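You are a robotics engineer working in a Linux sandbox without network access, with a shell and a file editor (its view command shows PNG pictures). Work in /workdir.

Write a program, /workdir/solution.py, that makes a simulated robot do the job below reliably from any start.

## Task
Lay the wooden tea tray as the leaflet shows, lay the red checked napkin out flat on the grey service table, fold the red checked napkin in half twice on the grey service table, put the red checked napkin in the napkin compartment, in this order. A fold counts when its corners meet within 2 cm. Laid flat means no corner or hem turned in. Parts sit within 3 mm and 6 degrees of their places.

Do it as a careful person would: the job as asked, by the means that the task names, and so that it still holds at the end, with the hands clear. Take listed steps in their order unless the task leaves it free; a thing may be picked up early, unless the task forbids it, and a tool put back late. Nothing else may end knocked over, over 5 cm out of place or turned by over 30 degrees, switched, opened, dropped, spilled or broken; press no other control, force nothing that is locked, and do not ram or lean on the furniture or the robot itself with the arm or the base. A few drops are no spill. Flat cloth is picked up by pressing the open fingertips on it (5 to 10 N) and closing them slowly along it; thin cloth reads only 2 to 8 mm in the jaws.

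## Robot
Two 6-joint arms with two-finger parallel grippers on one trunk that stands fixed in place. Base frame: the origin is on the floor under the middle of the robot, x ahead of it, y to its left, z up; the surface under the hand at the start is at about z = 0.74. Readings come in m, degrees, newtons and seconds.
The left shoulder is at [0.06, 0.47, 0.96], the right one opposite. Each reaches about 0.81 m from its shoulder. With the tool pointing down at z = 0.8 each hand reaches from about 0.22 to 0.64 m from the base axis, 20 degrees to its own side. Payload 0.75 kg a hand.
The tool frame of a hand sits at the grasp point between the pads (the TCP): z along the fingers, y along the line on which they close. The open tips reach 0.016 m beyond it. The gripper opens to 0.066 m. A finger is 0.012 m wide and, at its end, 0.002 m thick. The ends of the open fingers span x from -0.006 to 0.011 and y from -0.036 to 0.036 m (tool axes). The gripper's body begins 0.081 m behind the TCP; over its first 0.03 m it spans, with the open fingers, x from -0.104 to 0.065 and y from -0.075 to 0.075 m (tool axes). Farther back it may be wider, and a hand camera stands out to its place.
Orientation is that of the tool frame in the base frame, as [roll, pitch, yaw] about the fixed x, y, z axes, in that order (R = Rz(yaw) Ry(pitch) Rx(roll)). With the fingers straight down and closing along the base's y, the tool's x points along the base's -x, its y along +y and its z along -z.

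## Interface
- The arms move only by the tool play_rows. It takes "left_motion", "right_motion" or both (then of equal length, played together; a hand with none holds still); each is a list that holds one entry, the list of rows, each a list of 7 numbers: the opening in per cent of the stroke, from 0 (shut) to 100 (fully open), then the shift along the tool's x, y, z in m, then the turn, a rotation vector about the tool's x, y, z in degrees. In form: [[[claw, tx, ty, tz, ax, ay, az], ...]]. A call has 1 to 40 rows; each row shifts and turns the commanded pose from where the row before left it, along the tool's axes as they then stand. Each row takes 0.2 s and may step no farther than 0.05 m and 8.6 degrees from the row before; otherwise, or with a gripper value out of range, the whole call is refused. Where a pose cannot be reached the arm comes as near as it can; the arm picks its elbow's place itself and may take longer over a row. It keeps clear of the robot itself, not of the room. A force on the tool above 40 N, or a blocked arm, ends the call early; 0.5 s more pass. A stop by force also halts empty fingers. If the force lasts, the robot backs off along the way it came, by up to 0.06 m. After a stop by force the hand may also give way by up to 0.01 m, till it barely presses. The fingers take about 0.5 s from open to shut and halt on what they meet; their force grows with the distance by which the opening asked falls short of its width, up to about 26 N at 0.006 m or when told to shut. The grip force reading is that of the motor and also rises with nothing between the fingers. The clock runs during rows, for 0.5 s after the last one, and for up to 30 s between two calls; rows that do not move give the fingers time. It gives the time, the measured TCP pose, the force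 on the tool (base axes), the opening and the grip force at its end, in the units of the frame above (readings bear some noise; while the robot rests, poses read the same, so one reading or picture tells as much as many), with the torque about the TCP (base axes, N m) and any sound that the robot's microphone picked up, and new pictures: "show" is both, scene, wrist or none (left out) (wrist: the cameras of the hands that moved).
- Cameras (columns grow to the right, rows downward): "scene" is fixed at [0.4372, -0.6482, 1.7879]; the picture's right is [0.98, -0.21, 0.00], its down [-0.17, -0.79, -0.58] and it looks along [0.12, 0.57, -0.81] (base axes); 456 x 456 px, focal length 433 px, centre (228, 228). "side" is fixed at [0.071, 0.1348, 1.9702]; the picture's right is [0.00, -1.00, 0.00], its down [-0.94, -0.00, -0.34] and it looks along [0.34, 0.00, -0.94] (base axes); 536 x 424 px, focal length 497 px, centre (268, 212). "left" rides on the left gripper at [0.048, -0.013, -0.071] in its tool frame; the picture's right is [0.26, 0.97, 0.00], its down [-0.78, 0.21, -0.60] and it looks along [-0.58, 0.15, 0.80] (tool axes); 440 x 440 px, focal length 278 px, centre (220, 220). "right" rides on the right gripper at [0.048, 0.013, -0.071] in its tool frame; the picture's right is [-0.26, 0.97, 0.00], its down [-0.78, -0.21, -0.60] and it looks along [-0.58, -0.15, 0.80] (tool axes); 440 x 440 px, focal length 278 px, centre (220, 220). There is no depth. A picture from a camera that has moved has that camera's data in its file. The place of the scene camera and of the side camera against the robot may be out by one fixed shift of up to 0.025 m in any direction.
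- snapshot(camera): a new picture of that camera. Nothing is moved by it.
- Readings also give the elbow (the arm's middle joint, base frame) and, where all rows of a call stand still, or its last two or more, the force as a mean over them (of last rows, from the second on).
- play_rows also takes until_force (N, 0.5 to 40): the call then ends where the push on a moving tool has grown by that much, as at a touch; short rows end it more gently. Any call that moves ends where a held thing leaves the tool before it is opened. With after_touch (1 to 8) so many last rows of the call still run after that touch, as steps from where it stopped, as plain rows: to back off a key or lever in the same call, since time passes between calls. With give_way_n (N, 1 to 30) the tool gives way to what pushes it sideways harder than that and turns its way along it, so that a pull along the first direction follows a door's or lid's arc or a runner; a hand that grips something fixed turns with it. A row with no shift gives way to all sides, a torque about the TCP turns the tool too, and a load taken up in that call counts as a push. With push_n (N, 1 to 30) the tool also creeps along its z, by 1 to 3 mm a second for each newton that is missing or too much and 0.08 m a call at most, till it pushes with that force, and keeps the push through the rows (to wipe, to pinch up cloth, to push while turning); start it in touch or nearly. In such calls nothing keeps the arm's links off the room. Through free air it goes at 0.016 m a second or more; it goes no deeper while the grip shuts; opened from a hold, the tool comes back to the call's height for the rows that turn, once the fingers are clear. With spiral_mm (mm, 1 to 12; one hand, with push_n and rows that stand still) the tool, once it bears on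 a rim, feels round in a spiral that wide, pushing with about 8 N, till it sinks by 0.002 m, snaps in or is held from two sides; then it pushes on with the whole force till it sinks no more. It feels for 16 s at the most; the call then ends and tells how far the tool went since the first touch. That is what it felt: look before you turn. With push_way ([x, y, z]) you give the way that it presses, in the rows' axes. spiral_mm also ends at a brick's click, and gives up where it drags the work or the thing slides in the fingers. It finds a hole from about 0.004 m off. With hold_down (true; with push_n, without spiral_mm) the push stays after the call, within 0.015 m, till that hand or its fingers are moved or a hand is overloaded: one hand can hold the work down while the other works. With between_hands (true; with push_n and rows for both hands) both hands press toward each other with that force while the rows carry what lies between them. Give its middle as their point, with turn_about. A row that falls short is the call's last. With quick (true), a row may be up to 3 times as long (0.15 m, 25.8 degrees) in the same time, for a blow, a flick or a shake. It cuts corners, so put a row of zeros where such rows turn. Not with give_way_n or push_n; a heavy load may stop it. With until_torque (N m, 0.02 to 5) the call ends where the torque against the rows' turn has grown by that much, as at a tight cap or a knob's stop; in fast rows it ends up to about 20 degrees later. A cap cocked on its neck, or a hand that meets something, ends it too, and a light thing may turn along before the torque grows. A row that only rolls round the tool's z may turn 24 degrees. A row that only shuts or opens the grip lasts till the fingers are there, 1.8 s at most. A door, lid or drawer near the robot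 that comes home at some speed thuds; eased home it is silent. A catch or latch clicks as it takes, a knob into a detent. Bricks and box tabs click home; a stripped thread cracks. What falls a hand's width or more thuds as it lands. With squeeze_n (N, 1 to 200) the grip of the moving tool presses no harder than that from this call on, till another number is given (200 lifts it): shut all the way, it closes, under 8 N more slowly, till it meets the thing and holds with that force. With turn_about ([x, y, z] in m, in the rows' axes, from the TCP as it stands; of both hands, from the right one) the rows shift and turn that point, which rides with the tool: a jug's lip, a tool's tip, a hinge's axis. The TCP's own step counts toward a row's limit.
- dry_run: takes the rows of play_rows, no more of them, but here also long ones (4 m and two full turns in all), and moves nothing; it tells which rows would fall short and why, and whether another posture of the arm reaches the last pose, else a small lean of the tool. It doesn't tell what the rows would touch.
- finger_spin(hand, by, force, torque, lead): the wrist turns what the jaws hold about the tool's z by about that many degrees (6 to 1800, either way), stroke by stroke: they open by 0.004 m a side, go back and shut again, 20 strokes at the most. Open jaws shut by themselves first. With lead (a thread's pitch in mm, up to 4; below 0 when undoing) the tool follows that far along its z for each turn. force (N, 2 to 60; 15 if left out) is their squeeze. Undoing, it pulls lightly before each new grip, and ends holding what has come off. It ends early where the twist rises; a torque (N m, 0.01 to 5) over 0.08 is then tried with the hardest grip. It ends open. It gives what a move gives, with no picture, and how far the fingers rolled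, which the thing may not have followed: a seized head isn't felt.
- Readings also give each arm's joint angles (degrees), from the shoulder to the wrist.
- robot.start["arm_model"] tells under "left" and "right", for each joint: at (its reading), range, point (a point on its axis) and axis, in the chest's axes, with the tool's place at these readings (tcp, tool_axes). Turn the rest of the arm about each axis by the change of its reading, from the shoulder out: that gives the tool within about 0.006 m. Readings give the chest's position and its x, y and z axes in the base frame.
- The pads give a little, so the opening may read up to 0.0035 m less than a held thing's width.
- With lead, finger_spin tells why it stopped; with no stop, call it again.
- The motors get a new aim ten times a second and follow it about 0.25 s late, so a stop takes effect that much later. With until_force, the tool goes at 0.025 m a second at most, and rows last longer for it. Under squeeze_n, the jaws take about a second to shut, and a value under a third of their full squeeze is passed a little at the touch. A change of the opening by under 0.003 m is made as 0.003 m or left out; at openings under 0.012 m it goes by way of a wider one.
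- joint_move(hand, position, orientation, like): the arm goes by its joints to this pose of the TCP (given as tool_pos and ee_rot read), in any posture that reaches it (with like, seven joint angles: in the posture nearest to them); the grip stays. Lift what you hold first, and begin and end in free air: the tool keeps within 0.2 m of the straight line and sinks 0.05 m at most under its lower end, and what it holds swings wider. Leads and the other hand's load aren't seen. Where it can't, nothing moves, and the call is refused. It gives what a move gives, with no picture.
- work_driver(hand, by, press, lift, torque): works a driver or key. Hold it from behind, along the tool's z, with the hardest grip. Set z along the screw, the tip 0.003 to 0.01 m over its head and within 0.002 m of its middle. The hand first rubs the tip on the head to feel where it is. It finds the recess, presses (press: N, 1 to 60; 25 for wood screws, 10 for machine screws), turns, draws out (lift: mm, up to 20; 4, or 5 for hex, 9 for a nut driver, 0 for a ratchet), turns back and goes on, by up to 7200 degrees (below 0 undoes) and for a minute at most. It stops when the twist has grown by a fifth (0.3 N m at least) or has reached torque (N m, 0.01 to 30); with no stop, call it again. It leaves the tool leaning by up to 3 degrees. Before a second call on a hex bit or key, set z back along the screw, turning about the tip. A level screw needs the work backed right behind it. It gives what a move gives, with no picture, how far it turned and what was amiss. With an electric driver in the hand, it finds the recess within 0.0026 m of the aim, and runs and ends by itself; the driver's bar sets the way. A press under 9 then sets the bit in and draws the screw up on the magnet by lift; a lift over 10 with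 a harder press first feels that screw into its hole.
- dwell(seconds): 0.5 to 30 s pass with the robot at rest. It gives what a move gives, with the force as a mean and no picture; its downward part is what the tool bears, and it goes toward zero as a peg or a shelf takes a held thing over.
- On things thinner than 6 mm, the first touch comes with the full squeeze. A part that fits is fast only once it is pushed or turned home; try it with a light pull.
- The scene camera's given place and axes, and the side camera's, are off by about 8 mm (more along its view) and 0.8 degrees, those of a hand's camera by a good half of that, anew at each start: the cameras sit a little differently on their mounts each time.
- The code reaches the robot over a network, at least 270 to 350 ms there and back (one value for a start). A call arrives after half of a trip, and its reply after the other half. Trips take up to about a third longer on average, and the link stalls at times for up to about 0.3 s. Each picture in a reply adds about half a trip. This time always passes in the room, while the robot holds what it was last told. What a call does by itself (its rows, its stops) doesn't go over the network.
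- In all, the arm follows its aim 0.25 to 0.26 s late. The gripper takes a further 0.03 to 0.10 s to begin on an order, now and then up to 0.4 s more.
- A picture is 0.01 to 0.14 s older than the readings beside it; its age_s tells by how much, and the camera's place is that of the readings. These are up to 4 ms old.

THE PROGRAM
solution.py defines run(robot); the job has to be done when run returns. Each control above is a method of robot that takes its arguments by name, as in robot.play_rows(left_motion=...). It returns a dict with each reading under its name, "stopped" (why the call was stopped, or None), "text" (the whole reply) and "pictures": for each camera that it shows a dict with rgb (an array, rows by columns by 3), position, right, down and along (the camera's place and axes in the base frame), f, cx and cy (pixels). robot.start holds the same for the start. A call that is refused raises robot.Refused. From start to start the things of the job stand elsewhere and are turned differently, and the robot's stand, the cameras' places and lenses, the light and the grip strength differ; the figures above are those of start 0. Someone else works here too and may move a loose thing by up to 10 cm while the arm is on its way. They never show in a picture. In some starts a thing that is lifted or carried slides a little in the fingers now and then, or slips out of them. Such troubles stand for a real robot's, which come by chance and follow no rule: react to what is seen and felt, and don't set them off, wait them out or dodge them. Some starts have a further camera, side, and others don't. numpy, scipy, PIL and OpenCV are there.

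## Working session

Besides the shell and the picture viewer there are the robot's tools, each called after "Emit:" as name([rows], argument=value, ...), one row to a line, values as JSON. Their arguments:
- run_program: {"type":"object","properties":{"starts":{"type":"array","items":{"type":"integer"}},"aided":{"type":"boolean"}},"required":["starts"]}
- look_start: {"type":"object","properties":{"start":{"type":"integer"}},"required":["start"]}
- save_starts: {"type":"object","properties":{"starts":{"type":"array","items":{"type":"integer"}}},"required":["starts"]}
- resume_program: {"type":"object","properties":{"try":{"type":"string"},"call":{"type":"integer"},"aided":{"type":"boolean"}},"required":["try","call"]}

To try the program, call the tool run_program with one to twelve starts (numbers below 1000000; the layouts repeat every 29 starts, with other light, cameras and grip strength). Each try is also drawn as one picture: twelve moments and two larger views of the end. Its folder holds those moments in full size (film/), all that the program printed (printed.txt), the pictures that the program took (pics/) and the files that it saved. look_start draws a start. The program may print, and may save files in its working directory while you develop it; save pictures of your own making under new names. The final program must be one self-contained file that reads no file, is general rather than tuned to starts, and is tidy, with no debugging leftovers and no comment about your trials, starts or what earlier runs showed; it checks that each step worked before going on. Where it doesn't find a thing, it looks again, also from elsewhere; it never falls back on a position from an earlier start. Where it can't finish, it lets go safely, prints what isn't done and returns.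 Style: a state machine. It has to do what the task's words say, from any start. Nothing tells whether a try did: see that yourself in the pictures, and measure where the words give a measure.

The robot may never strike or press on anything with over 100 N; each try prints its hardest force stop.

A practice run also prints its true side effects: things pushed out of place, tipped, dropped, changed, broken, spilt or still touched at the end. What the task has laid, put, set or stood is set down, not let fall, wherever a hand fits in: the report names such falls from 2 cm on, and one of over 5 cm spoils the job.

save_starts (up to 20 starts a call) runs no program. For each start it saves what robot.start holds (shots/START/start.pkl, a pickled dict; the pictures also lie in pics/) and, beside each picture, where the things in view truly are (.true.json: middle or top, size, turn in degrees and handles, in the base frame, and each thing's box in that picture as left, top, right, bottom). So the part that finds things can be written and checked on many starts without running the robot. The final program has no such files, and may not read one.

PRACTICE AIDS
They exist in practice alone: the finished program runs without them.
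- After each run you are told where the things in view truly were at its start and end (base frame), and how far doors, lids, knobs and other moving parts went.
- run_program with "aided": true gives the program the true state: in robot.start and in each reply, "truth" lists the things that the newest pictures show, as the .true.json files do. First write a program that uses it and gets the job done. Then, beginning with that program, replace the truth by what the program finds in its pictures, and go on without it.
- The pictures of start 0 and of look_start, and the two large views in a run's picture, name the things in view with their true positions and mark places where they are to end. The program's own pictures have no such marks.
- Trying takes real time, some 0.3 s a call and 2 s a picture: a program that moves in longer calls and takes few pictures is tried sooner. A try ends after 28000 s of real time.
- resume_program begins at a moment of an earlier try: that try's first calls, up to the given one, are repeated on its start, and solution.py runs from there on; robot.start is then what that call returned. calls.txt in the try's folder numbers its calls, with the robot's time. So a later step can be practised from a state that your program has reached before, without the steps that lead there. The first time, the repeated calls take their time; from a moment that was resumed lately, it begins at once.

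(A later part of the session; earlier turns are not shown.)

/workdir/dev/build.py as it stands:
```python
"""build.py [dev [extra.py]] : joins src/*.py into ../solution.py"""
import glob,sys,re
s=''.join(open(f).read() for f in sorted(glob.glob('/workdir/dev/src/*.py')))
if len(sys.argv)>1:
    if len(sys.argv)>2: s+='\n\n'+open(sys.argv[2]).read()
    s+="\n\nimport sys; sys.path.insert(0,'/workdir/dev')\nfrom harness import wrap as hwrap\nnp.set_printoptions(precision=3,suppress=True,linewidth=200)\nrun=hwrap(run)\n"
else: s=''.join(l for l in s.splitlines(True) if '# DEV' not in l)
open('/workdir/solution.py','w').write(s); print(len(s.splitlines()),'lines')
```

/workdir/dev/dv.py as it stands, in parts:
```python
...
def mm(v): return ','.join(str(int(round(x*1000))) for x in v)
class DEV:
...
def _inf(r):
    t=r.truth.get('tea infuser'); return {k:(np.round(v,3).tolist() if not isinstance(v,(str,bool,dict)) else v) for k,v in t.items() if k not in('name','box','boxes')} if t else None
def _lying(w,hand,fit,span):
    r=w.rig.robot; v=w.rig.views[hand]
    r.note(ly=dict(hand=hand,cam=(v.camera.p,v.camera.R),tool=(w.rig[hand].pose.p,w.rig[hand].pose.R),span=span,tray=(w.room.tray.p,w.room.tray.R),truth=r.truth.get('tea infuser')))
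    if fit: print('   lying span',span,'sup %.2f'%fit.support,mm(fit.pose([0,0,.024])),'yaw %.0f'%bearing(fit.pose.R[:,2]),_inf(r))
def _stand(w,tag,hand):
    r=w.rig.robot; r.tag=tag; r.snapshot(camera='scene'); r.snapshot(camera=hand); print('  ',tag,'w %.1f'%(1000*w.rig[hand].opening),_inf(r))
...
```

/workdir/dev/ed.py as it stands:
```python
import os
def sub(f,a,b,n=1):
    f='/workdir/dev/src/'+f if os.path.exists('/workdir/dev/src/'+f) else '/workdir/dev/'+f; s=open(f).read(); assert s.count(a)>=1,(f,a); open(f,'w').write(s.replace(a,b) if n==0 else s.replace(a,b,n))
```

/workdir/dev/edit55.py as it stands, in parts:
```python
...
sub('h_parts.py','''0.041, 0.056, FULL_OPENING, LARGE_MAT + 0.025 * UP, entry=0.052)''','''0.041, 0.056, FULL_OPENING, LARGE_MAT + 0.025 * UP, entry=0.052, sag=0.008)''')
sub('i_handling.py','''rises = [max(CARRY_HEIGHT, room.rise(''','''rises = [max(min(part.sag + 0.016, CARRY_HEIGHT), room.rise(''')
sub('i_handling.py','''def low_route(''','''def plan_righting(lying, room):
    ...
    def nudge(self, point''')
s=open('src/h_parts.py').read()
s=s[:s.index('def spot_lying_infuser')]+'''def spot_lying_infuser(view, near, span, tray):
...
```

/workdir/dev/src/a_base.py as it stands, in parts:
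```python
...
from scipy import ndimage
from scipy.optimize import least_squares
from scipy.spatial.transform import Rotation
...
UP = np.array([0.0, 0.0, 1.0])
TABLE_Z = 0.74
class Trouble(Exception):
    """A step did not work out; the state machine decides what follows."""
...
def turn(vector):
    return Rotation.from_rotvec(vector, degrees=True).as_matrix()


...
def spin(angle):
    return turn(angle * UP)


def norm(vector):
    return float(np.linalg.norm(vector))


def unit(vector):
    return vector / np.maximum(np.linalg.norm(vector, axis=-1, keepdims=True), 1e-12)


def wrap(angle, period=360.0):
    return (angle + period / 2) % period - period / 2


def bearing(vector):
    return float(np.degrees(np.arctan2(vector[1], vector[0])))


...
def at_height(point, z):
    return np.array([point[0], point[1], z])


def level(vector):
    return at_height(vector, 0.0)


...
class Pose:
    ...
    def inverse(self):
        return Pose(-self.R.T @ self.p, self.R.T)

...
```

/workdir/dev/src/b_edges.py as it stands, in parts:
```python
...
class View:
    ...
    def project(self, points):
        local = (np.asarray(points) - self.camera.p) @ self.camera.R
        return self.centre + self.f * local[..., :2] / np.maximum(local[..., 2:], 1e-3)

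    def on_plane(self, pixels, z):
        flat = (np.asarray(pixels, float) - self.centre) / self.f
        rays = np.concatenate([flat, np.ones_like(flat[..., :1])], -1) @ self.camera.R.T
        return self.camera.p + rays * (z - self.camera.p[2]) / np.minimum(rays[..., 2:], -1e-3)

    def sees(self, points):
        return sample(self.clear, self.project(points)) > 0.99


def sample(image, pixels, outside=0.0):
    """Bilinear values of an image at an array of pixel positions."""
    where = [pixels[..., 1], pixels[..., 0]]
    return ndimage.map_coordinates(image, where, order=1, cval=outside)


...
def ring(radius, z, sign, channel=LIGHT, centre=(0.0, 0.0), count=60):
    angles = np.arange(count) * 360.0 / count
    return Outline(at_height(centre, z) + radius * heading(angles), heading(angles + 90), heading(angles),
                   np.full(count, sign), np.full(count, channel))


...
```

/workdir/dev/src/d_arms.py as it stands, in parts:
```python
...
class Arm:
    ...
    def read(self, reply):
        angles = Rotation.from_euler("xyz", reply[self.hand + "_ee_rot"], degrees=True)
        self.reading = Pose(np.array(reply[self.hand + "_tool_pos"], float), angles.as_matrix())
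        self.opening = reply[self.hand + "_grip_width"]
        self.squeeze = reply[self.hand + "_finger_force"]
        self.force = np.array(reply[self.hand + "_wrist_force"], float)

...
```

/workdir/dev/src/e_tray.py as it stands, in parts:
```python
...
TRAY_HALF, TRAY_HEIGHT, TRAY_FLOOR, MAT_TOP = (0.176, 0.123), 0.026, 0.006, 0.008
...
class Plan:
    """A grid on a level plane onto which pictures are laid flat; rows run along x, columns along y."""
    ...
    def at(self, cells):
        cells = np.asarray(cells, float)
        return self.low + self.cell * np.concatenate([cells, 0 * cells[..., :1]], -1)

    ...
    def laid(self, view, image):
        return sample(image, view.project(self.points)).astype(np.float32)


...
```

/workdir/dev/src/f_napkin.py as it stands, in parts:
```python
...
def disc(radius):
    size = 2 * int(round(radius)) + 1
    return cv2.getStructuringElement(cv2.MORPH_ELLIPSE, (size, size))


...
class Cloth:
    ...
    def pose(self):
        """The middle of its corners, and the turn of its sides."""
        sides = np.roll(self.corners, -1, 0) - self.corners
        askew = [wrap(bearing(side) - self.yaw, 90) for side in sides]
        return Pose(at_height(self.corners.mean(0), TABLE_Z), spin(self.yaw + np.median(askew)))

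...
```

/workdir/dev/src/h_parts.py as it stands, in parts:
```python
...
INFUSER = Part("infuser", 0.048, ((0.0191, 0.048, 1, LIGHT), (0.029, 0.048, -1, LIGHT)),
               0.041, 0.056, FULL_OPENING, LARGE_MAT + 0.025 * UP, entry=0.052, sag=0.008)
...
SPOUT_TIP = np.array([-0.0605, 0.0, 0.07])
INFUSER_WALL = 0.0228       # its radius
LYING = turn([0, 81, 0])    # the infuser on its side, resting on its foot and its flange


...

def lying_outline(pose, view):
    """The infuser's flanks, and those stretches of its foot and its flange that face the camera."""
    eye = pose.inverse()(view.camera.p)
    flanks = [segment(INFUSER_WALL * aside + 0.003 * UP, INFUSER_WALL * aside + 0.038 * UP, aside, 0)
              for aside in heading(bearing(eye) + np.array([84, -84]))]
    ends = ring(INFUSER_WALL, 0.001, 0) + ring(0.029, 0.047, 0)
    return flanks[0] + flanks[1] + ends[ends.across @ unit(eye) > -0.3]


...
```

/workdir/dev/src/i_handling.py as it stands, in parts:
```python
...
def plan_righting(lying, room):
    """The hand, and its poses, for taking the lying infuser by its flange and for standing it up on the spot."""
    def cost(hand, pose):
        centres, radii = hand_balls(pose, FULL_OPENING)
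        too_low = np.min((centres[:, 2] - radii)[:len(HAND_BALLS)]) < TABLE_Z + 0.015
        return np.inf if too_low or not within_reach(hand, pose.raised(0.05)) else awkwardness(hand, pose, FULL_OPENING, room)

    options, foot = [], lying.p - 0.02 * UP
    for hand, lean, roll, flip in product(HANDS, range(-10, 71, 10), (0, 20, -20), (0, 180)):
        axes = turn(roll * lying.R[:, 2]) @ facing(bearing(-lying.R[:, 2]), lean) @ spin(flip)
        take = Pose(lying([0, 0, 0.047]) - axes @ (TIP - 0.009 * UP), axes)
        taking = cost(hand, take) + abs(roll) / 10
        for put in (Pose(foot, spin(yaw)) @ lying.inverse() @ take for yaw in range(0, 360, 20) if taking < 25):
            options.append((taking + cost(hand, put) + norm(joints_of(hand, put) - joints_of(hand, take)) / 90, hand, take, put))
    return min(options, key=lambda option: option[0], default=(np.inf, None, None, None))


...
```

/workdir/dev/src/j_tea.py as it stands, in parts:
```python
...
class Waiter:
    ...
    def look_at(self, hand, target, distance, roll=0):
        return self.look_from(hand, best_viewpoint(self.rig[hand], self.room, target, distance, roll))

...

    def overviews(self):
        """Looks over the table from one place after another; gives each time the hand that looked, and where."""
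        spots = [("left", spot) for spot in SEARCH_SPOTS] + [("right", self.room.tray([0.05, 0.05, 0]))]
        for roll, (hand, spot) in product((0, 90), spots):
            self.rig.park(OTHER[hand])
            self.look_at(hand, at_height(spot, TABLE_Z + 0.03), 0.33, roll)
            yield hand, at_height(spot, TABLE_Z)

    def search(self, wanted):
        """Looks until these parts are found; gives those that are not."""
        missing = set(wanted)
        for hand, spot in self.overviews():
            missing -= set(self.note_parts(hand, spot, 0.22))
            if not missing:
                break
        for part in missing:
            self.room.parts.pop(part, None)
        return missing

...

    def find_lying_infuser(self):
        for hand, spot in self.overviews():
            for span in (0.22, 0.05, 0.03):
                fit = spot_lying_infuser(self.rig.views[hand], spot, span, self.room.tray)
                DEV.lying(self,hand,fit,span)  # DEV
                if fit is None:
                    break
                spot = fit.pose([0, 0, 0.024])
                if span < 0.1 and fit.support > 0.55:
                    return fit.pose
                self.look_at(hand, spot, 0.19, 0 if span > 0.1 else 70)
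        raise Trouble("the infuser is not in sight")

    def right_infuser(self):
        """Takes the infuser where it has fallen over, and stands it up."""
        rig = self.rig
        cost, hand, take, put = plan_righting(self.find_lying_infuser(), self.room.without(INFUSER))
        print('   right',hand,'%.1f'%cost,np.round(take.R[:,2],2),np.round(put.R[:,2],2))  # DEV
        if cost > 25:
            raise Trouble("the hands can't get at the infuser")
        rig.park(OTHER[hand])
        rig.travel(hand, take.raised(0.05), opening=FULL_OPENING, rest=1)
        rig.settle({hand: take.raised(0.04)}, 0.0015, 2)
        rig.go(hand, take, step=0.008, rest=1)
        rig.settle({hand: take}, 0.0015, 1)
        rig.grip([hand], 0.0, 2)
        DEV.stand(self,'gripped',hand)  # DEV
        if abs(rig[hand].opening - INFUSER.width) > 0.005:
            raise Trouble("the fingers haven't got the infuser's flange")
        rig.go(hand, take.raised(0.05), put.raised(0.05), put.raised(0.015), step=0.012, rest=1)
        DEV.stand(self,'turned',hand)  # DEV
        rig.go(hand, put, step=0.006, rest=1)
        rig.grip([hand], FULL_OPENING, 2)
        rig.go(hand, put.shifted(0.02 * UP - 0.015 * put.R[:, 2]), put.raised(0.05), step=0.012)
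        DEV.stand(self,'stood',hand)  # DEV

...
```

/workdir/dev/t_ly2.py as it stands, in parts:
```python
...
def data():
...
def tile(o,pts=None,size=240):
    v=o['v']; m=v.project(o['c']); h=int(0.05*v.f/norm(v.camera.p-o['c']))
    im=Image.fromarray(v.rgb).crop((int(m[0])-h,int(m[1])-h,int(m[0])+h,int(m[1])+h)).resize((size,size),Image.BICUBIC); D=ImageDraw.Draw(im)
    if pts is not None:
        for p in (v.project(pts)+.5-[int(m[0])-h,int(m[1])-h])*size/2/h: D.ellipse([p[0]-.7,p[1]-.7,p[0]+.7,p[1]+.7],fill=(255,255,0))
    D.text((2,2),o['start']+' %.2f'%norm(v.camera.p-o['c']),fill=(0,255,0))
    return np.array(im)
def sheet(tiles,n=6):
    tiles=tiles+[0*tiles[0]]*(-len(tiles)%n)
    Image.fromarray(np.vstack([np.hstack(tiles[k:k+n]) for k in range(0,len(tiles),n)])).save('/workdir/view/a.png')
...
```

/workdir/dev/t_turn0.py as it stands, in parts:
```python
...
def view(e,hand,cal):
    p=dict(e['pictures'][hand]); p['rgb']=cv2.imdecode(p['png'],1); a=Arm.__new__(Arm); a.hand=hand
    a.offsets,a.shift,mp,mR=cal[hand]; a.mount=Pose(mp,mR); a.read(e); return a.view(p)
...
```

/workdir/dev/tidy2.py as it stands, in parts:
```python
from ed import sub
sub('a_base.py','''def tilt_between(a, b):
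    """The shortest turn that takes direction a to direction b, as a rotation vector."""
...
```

View /workdir/view/a.png

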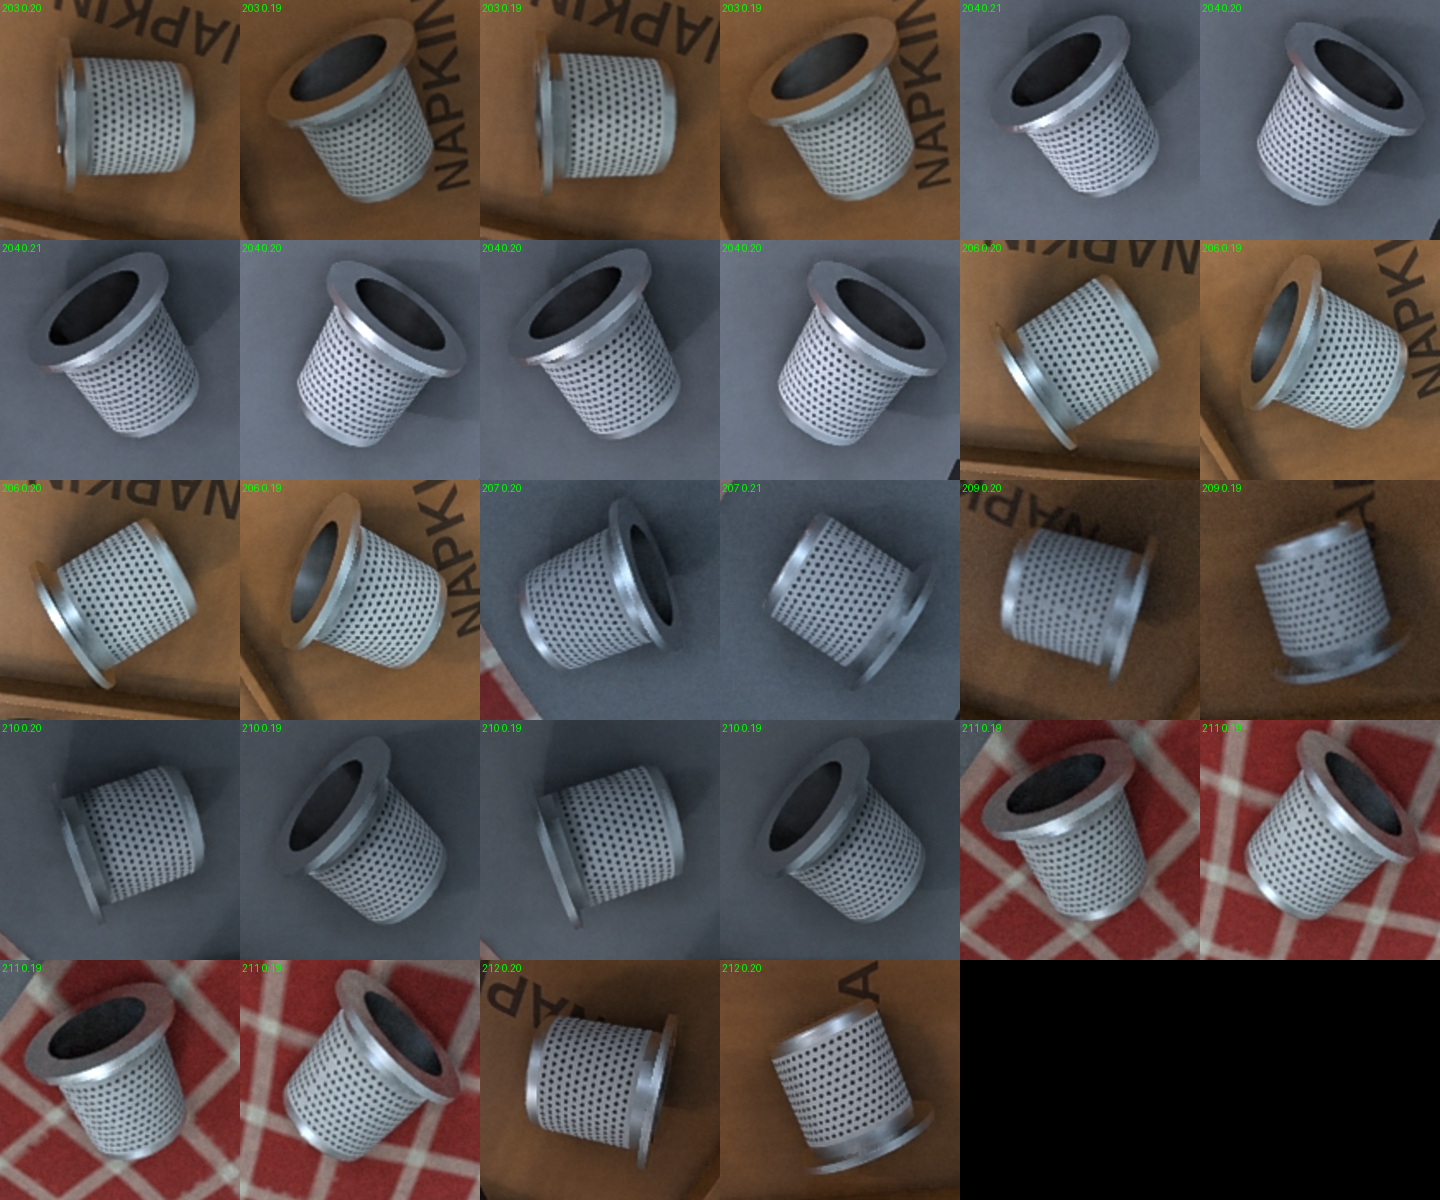

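```bash
cd /workdir/dev; cat > t_ly3.py <<'EOF'
from t_ly2 import *
from scipy.optimize import minimize
import time
def pitted(view,distance):
    light=np.log(view.rgb.sum(2,dtype=np.float32)+60)
    depth=cv2.morphologyEx(light,cv2.MORPH_BLACKHAT,disc(2))
    holes=(depth>0.1)&(light==cv2.erode(light,np.ones((3,3),np.uint8)))
    pitch=0.0028*view.f/distance
    return cv2.GaussianBlur(holes*view.clear,(0,0),0.6*pitch)*pitch**2, light
R_,Z0,Z1=0.0225,0.005,0.038
def shows(pose,eye,rays):
    eye,rays=pose.inverse()(eye),rays@pose.R
    flat=np.sum(rays[:,:2]**2,1); nearest=-rays[:,:2]@eye[:2]/flat
    inside=R_**2-np.sum((eye[:2]+nearest[:,None]*rays[:,:2])**2,1)
    z=eye[2]+(nearest-np.sqrt(np.maximum(inside,0)/flat))*rays[:,2]
    off=np.linalg.norm(eye[:2]+((0.047-eye[2])/rays[:,2])[:,None]*rays[:,:2],axis=1)+(eye[2]<0.047)
    return (inside>0)&(z>Z0)&(z<Z1)&(off>0.029), off<0.018
def lying(x,y,yaw,z): return Pose(np.array([x,y,z]),spin(yaw)@turn([0,80,0]))@Pose(-0.024*UP)
def fit(views,c):
    S=[]
    for v in views:
        pts=Plan(c[:2]-.055,c[:2]+.055,.0015,c[2]).points.reshape(-1,3); px=v.project(pts)
        h,light=pitted(v,norm(v.camera.p-c)); H=np.clip(sample(h,px)/0.7,0,1); L=sample(light,px)
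        dark=np.clip((np.median(L[H>.7]) -L)/0.6,0,1) if (H>.7).any() else 0*L
        S.append((v.camera.p,unit(pts-v.camera.p),H-.5,(dark-.6)))
    def score(q):
        P=lying(c[0]+q[0]/1000,c[1]+q[1]/1000,q[2]*3,c[2]); t=0;n=0
        for eye,rays,H,D in S:
            b,m=shows(P,eye,rays); t+=H[b].sum()+D[m].sum(); n+=b.sum()+m.sum()
        return -t
    r=[minimize(score,[0,0,y/3],method='Nelder-Mead',options=dict(initial_simplex=np.array([0,0,y/3])+np.r_[[[0,0,0]],5*np.eye(3)],xatol=.3,fatol=1)) for y in range(0,360,30)]
    r.sort(key=lambda x:x.fun); b=r[0]; other=min(x.fun for x in r if abs(wrap(3*(x.x[2]-b.x[2])))>30)
    return lying(c[0]+b.x[0]/1000,c[1]+b.x[1]/1000,b.x[2]*3,c[2]),-b.fun/len(views),-other/len(views)
if __name__=='__main__':
    D=data(); tiles=[]
    for a,b in zip(D,D[1:]):
        if a['span']==.05 and b['span']==.03 and all(o['v'].sees(o['c'][None])[0] and norm(o['v'].camera.p-o['c'])<.25 for o in (a,b)):
            t=time.time(); P,s,o2=fit([a['v'],b['v']],a['c']+[.006,-.005,0])
            print(a['start'],'%.0f %.0f'%(s,o2),mm(P([0,0,.024])-a['c']),'yaw %.0f want %.0f'%(bearing(P.R[:,2])%360,a['yaw']),'%.1fs'%(time.time()-t))
            tiles+=[tile(o,P((ring(.029,.048,0)+ring(R_,Z0,0)).points)) for o in (a,b)]
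    sheet(tiles)
EOF
python3 t_ly3.py
```

```text
203 358 324 -2,-1,0 yaw 283 want 281 1.1s
203 341 298 -2,-1,0 yaw 284 want 281 1.0s
204 386 293 -1,2,0 yaw 193 want 193 0.8s
204 384 298 -1,2,0 yaw 191 want 193 1.0s
204 373 294 -1,3,0 yaw 191 want 193 0.9s
206 339 322 -2,0,0 yaw 310 want 310 0.9s
206 349 336 -3,-1,0 yaw 310 want 310 0.9s
207 340 306 -2,-2,0 yaw 99 want 99 0.9s
209 309 294 -2,-3,0 yaw 101 want 103 1.0s
210 368 327 -1,3,0 yaw 262 want 260 1.0s
210 358 320 -1,2,0 yaw 262 want 260 0.9s
211 376 314 -1,0,0 yaw 158 want 161 0.8s
211 379 321 -1,0,0 yaw 158 want 161 0.9s
212 332 328 -1,1,0 yaw 109 want 106 1.0s
```

View /workdir/view/a.png

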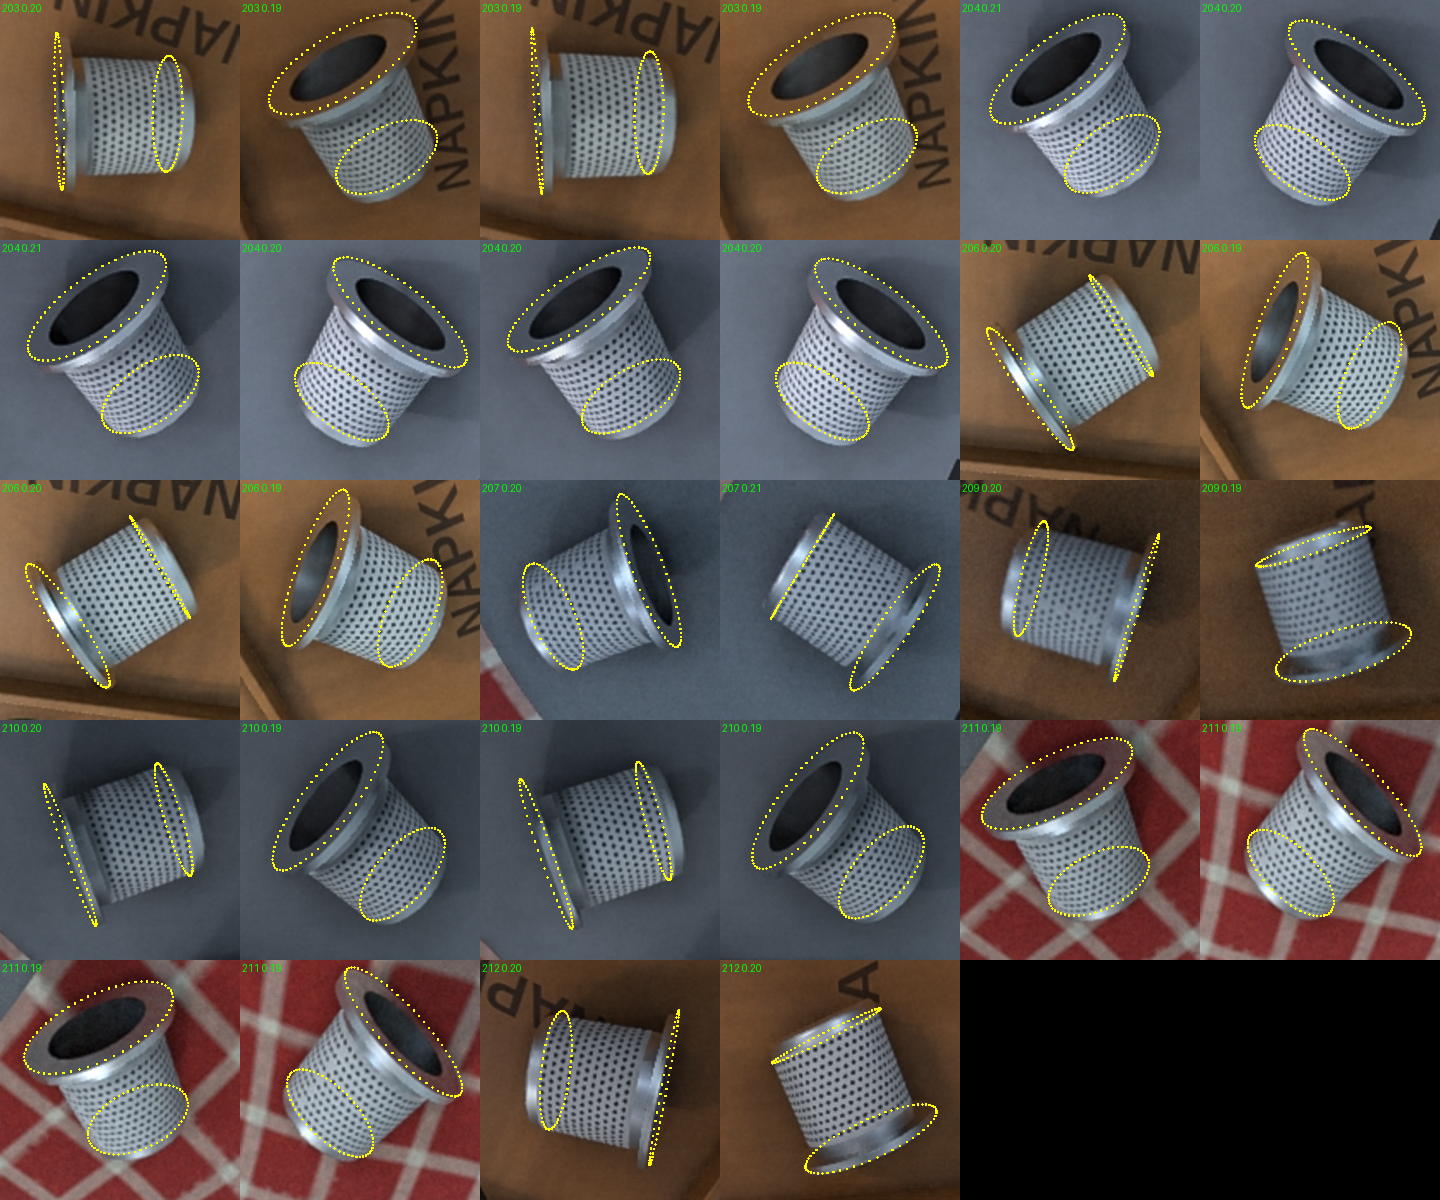

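```bash
cd /workdir/dev; cat > t_ly4.py <<'EOF'
from t_ly2 import *
D=[o for o in data() if o['span']>.1]
def m1(v,th=.1):
    light=np.log(v.rgb.sum(2,dtype=np.float32)+60)
    depth=cv2.morphologyEx(light,cv2.MORPH_BLACKHAT,disc(2))
    return ((depth>th)&(light==cv2.erode(light,np.ones((3,3),np.uint8))))*v.clear
def m2(v,th=.06):
    light=np.log(v.rgb.sum(2,dtype=np.float32)+120)
    ring_=np.ones((3,3),np.uint8); ring_[1,1]=0
    return (cv2.erode(light,ring_)-light>th)*v.clear
def m3(v,th=.05):
    light=np.log(v.rgb.sum(2,dtype=np.float32)+120)
    k=[np.eye(3,dtype=np.uint8),np.eye(3,dtype=np.uint8)[::-1].copy(),np.ones((1,3),np.uint8),np.ones((3,1),np.uint8)]
    d=np.min([cv2.morphologyEx(light,cv2.MORPH_BLACKHAT,x) for x in k],0)
    return np.clip(d/th,0,1)**2*v.clear
def m4(v,th=.08):
    light=np.log(v.rgb.sum(2,dtype=np.float32)+120)
    k=[np.eye(5,dtype=np.uint8),np.eye(5,dtype=np.uint8)[::-1].copy(),np.ones((1,5),np.uint8),np.ones((5,1),np.uint8)]
    d=np.min([cv2.morphologyEx(light,cv2.MORPH_BLACKHAT,x) for x in k],0)
    return np.clip(d/th,0,1)**2*v.clear
for name,m in (('m1',m1),('m1b',lambda v:m1(v,.06)),('m2',lambda v:m2(v,.02)),('m3',m3),('m4',m4)):
    T={};F={}
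    for o in D:
        v=o['v']; plan=Plan(np.array([.2,-.5]),np.array([.8,.62]),.003,TABLE_Z+.035)
        den=cv2.GaussianBlur(plan.laid(v,cv2.GaussianBlur(m(v).astype(np.float32),(0,0),2)),(0,0),3)
        P=plan.points; den*=~((P[...,1]<.15)&(P[...,0]>o['tray'].p[0]+.15))*(np.linalg.norm(P-v.camera.p,axis=-1)<.48)
        near=np.linalg.norm((P-o['c'])[...,:2],axis=-1)<.05
        if v.sees(o['c'][None])[0] and norm(v.camera.p-o['c'])<.48: T.setdefault(o['start'],[]).append(int(1000*den[near].max()))
        F.setdefault(o['start'],[]).append(int(1000*den[~near].max()))
    print(name)
    for s in F: print('  ',s,T.get(s),'false',sorted(F[s])[-4:])
sheet([tile(o) for o in D if o['v'].sees(o['c'][None])[0] and norm(o['v'].camera.p-o['c'])<.48][:30])
EOF
python3 t_ly4.py
```

```text
m1
   203 [75, 105] false [58, 59, 61, 72]
   204 [154, 82] false [30, 35, 35, 39]
   205 [14, 69] false [29, 32, 34, 35]
   206 [80, 116] false [42, 45, 54, 60]
   207 [132] false [49]
   209 [64, 62] false [46, 46, 48, 60]
   210 [115, 107] false [33, 35, 42, 55]
   211 [127, 101] false [60, 62, 68, 72]
   212 [73] false [45, 46, 48, 56]
m1b
   203 [77, 107] false [77, 80, 80, 91]
   204 [157, 84] false [38, 41, 42, 43]
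   205 [18, 72] false [35, 38, 39, 46]
   206 [81, 118] false [71, 71, 76, 77]
   207 [134] false [76]
   209 [66, 93] false [69, 72, 79, 80]
   210 [116, 109] false [40, 44, 55, 56]
   211 [128, 103] false [72, 82, 82, 84]
   212 [76] false [68, 69, 74, 79]
m2
   203 [58, 75] false [23, 24, 28, 28]
   204 [120, 68] false [16, 18, 21, 21]
   205 [2, 24] false [6, 9, 12, 13]
   206 [72, 93] false [17, 18, 18, 25]
   207 [106] false [15]
   209 [35, 32] false [24, 24, 26, 32]
   210 [92, 85] false [15, 16, 18, 19]
   211 [80, 76] false [28, 28, 32, 38]
   212 [65] false [20, 21, 23, 27]
m3
   203 [239, 205] false [45, 50, 51, 57]
   204 [238, 235] false [27, 28, 28, 34]
   205 [6, 45] false [16, 17, 21, 37]
   206 [229, 247] false [32, 33, 36, 43]
   207 [212] false [33]
   209 [176, 82] false [38, 42, 43, 52]
   210 [262, 249] false [32, 37, 38, 40]
   211 [183, 229] false [53, 57, 57, 59]
   212 [247] false [44, 46, 47, 47]
m4
   203 [296, 241] false [80, 86, 90, 93]
   204 [292, 304] false [48, 56, 64, 73]
   205 [17, 63] false [52, 58, 59, 103]
   206 [352, 333] false [55, 55, 57, 61]
   207 [281] false [42]
   209 [179, 68] false [68, 74, 82, 86]
   210 [281, 269] false [89, 90, 94, 95]
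   211 [234, 252] false [89, 89, 97, 121]
   212 [337] false [79, 83, 89, 95]
```

View /workdir/view/a.png

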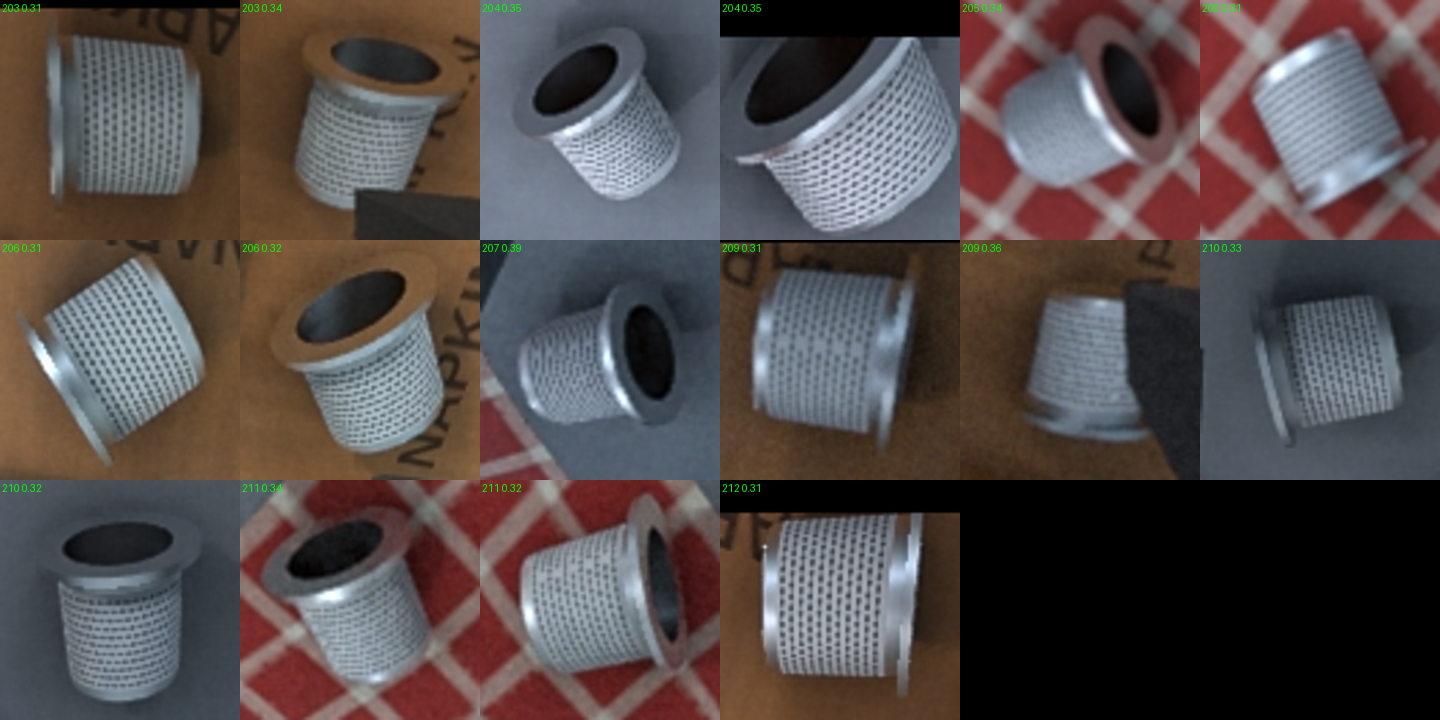

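```bash
cd /workdir/dev; cat > edit56.py <<'EOF'
from ed import sub
s=open('src/h_parts.py').read()
s=s[:s.index('def lying_outline')]+'''def perforation(view, blur):
    """How thickly small dark dots, like the holes in the infuser's wall, are strewn round each pixel."""
    light = np.log(view.rgb.sum(2, dtype=np.float32) + 120)
    lines = (np.eye(3), np.eye(3)[::-1], np.ones((1, 3)), np.ones((3, 1)))
    depth = np.min([cv2.morphologyEx(light, cv2.MORPH_BLACKHAT, line.astype(np.uint8)) for line in lines], 0)
    return cv2.GaussianBlur(np.clip(depth / 0.05, 0, 1) ** 2 * view.clear, (0, 0), blur)


def spot_holes(view, near, span, tray):
    """The middle of a lying infuser, if the picture shows its holes round a point and short of the leaflet."""
    plan = Plan(near[:2] - span, near[:2] + span, 0.003, TABLE_Z + 0.04)
    behind_tray = (plan.points[..., 1] < 0.15) & (plan.points[..., 0] > tray.p[0] + 0.15)
    density = cv2.GaussianBlur(plan.laid(view, perforation(view, 2)), (0, 0), 3) * ~behind_tray
    found = plan.at(np.unravel_index(np.argmax(density), density.shape))
    print('   holes %.3f'%density.max(),np.round(found[:2],3))  # DEV
    on_tray = np.all(np.abs(tray.inverse()(found))[:2] < TRAY_HALF)
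    return at_height(found, TABLE_Z + 0.024 + on_tray * TRAY_FLOOR) if density.max() > 0.07 else None


def rays_on_infuser(pose, eye, rays):
    """Which rays from an eye meet the infuser's perforated band, and which enter its mouth."""
    eye, rays = pose.inverse()(eye), rays @ pose.R
    across = np.sum(rays[:, :2] ** 2, 1)
    nearest = -rays[:, :2] @ eye[:2] / across
    inside = INFUSER_WALL ** 2 - np.sum((eye[:2] + nearest[:, None] * rays[:, :2]) ** 2, 1)
    z = eye[2] + (nearest - np.sqrt(np.maximum(inside, 0) / across)) * rays[:, 2]
    at_flange = np.linalg.norm(eye[:2] + (FLANGE[2] - eye[2]) * rays[:, :2] / rays[:, 2:], axis=1) + (eye[2] < FLANGE[2])
    return (inside > 0) & (z > 0.005) & (z < 0.038) & (at_flange > 0.029), at_flange < 0.018


def fit_lying_infuser(views, middle):
    """The pose of the infuser on its side in close pictures, how well it fits, and how far that beats any other turn."""
    points, evidence = Plan(middle[:2] - 0.055, middle[:2] + 0.055, 0.0015, middle[2]).points.reshape(-1, 3), []
    for view in views:
        holes = np.clip(sample(perforation(view, 2.3), view.project(points)) / 0.1, 0, 1)
        light = sample(np.log(view.rgb.sum(2) + 60.0), view.project(points))
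        dark = np.clip((np.average(light, weights=holes ** 4 + 1e-9) - light) / 0.6, 0, 1)
        evidence.append((view.camera.p, unit(points - view.camera.p), holes - 0.5, dark - 0.6))

    def lying(values):
        return Pose(middle + level(values) / 1000, spin(3 * values[2]) @ turn([0, 80, 0])) @ Pose(-0.024 * UP)

    def misfit(values):
        return -sum(np.sum(np.array(rays_on_infuser(lying(values), eye, rays)) * [holes, dark])
                    for eye, rays, holes, dark in evidence)

    tries = [minimize(misfit, start, method="Nelder-Mead",
                      options={"initial_simplex": start + 5 * np.eye(4, 3), "xatol": 0.3, "fatol": 1})
             for start in np.outer(range(0, 120, 10), UP)]
    best = min(tries, key=lambda tried: tried.fun)
    rival = min((tried.fun for tried in tries if abs(wrap(3 * (tried.x[2] - best.x[2]))) > 30), default=0.0)
    return lying(best.x), -best.fun / len(views), rival - best.fun
'''
s=s.replace('''INFUSER_WALL = 0.0228       # its radius
LYING = turn([0, 81, 0])    # the infuser on its side, resting on its foot and its flange
''','''INFUSER_WALL, FLANGE = 0.0225, 0.047 * UP       # the radius of its wall and the middle of its flange
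''')
open('src/h_parts.py','w').write(s)
sub('a_base.py','import least_squares','import least_squares, minimize')
sub('i_handling.py','lying([0, 0, 0.047])','lying(FLANGE)')
s=open('src/j_tea.py').read()
a,b=s.index('    def find_lying_infuser'),s.index('    def right_infuser')
s=s[:a]+'''    def find_lying_infuser(self):
        """Looks for its holes, and then closely from as many sides as it takes to tell its mouth from its foot."""
        for hand, spot in self.overviews(0.28):
            middle, views = spot_holes(self.rig.views[hand], spot, 0.2, self.room.tray), []
            for roll in (0, 80, -80, 140):
                if middle is None:
                    break
                views.append(self.look_at(hand, middle, 0.19, roll))
                pose, score, lead = fit_lying_infuser(views, middle)
                DEV.lying(self,hand,pose,score,lead)  # DEV
                if score > 150 and lead > (50 if roll < 140 else 0) and len(views) > 1:
                    return pose
                middle = pose(0.024 * UP) if score > 100 else None
        raise Trouble("the infuser is not in sight")

'''+s[b:]
s=s.replace('def overviews(self):','def overviews(self, distance):').replace('TABLE_Z + 0.03), 0.33, roll)','TABLE_Z + 0.03), distance, roll)').replace('in self.overviews():','in self.overviews(0.33):')
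open('src/j_tea.py','w').write(s)
EOF
python3 edit56.py
python3 - <<'EOF'
s=open('dv.py').read()
a,b=s.index('def _lying'),s.index('def _stand')
s=s[:a]+'''def _lying(w,hand,pose,score,lead):
    r=w.rig.robot; print('   lying %.0f lead %.0f'%(score,lead),mm(pose([0,0,.024])),'yaw %.0f'%(bearing(pose.R[:,2])%360),_inf(r)['centre'])
'''+s[b:]
open('dv.py','w').write(s)
s=open('x55.py').read().replace('@LYING','@turn([0,80,0])'); open('x55.py','w').write(s)
EOF
python3 build.py dev x55.py; cat > t_ly5.py <<'EOF'
from t_ly2 import *
D=data()
for a,b in zip(D,D[1:]):
    if a['span']==.05 and b['span']==.03:
        real=all(o['v'].sees(o['c'][None])[0] and norm(o['v'].camera.p-o['c'])<.25 for o in (a,b))
        c=a['c']+[.01,-.008,0] if real else a['v'].on_plane(a['v'].centre+[0,-60],.764)
        P,s1,l1=fit_lying_infuser([a['v']],c); P2,s,l=fit_lying_infuser([a['v'],b['v']],c)
        print(a['start'],real,'%.0f %.0f yaw %.0f| %.0f %.0f'%(s1,l1,bearing(P.R[:,2])%360,s,l),mm(P2([0,0,.024])-a['c']),'yaw %.0f want %.0f'%(bearing(P2.R[:,2])%360,a['yaw']))
EOF
python3 t_ly5.py
```

```text
2283 lines
203 True 349 13 yaw 283| 366 96 -1,-1,0 yaw 283 want 281
203 False 0 277 yaw 65| 0 545 -44,887,-6 yaw 1 want 281
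203 True 341 13 yaw 282| 361 98 -1,-1,0 yaw 283 want 281
204 True 394 81 yaw 191| 394 160 -1,2,0 yaw 192 want 193
204 True 393 82 yaw 191| 391 159 -1,2,0 yaw 193 want 193
204 True 382 74 yaw 193| 386 152 -1,3,0 yaw 193 want 193
204 False 0 0 yaw 0| 0 0 508,-348,0 yaw 51 want 193
205 False 0 0 yaw 281| 0 457 240,-235,0 yaw 350 want 82
205 False 0 0 yaw 285| 0 0 454,-295,0 yaw 235 want 82
206 True 364 6 yaw 136| 362 37 -2,0,0 yaw 311 want 310
206 True 378 3 yaw 141| 373 45 -3,0,0 yaw 309 want 310
207 True 387 50 yaw 100| 371 77 -2,-2,0 yaw 99 want 99
209 True 319 16 yaw 101| 316 4 -1,-13,0 yaw 276 want 103
210 True 364 20 yaw 263| 374 99 0,3,0 yaw 263 want 260
210 True 356 16 yaw 263| 373 99 1,3,0 yaw 262 want 260
211 True 387 77 yaw 160| 381 141 -1,0,0 yaw 159 want 161
211 False 184 31 yaw 359| 86 6 283,-50,0 yaw 101 want 161
211 True 392 88 yaw 158| 386 157 0,0,0 yaw 158 want 161
211 False 129 29 yaw 27| 78 8 282,-80,0 yaw 74 want 161
212 False 215 27 yaw 93| 28 36 523,261,-6 yaw 345 want 106
212 True 369 20 yaw 108| 371 21 0,1,0 yaw 109 want 106
```

```bash
cd /workdir/dev; cat > edit57.py <<'EOF'
from ed import sub
s=open('src/j_tea.py').read()
a,b=s.index('    def find_lying_infuser'),s.index('    def right_infuser')
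s=s[:a]+'''    def find_lying_infuser(self):
        """Looks for its holes, and then closely from both ends, to tell its mouth from its foot."""
        for hand, spot in self.overviews(0.28):
            middle = spot_holes(self.rig.views[hand], spot, 0.2, self.room.tray)
            if middle is not None:
                views = [self.look_at(hand, middle, 0.19)]
                pose, score = fit_lying_infuser(views, middle)
                DEV.lying(self,hand,pose,score,0)  # DEV
                if score > 250:
                    middle = pose(INFUSER.height / 2 * UP)
                    views += [self.look_at(hand, middle + end * level(pose.R[:, 2]), 0.19) for end in (0.06, -0.06)]
                    DEV.lying(self,hand,*fit_lying_infuser(views, middle),0)  # DEV
                    return fit_lying_infuser(views, middle)[0]
        raise Trouble("the infuser is not in sight")

'''+s[b:]
open('src/j_tea.py','w').write(s)
sub('h_parts.py','''    rival = min((tried.fun for tried in tries if abs(wrap(3 * (tried.x[2] - best.x[2]))) > 30), default=0.0)
    return lying(best.x), -best.fun / len(views), rival - best.fun
''','''    return lying(best.x), -best.fun / len(views)
''')
sub('h_parts.py','''in close pictures, how well it fits, and how far that beats any other turn."""''','''in close pictures, and how well it fits them."""''')
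sub('h_parts.py','''@ Pose(-0.024 * UP)''','''@ Pose(-INFUSER.height / 2 * UP)''')
sub('h_parts.py','''TABLE_Z + 0.024 + on_tray''','''TABLE_Z + 0.0245 + on_tray''')
EOF
python3 edit57.py; python3 build.py dev x55.py
```

```text
2282 lines
```

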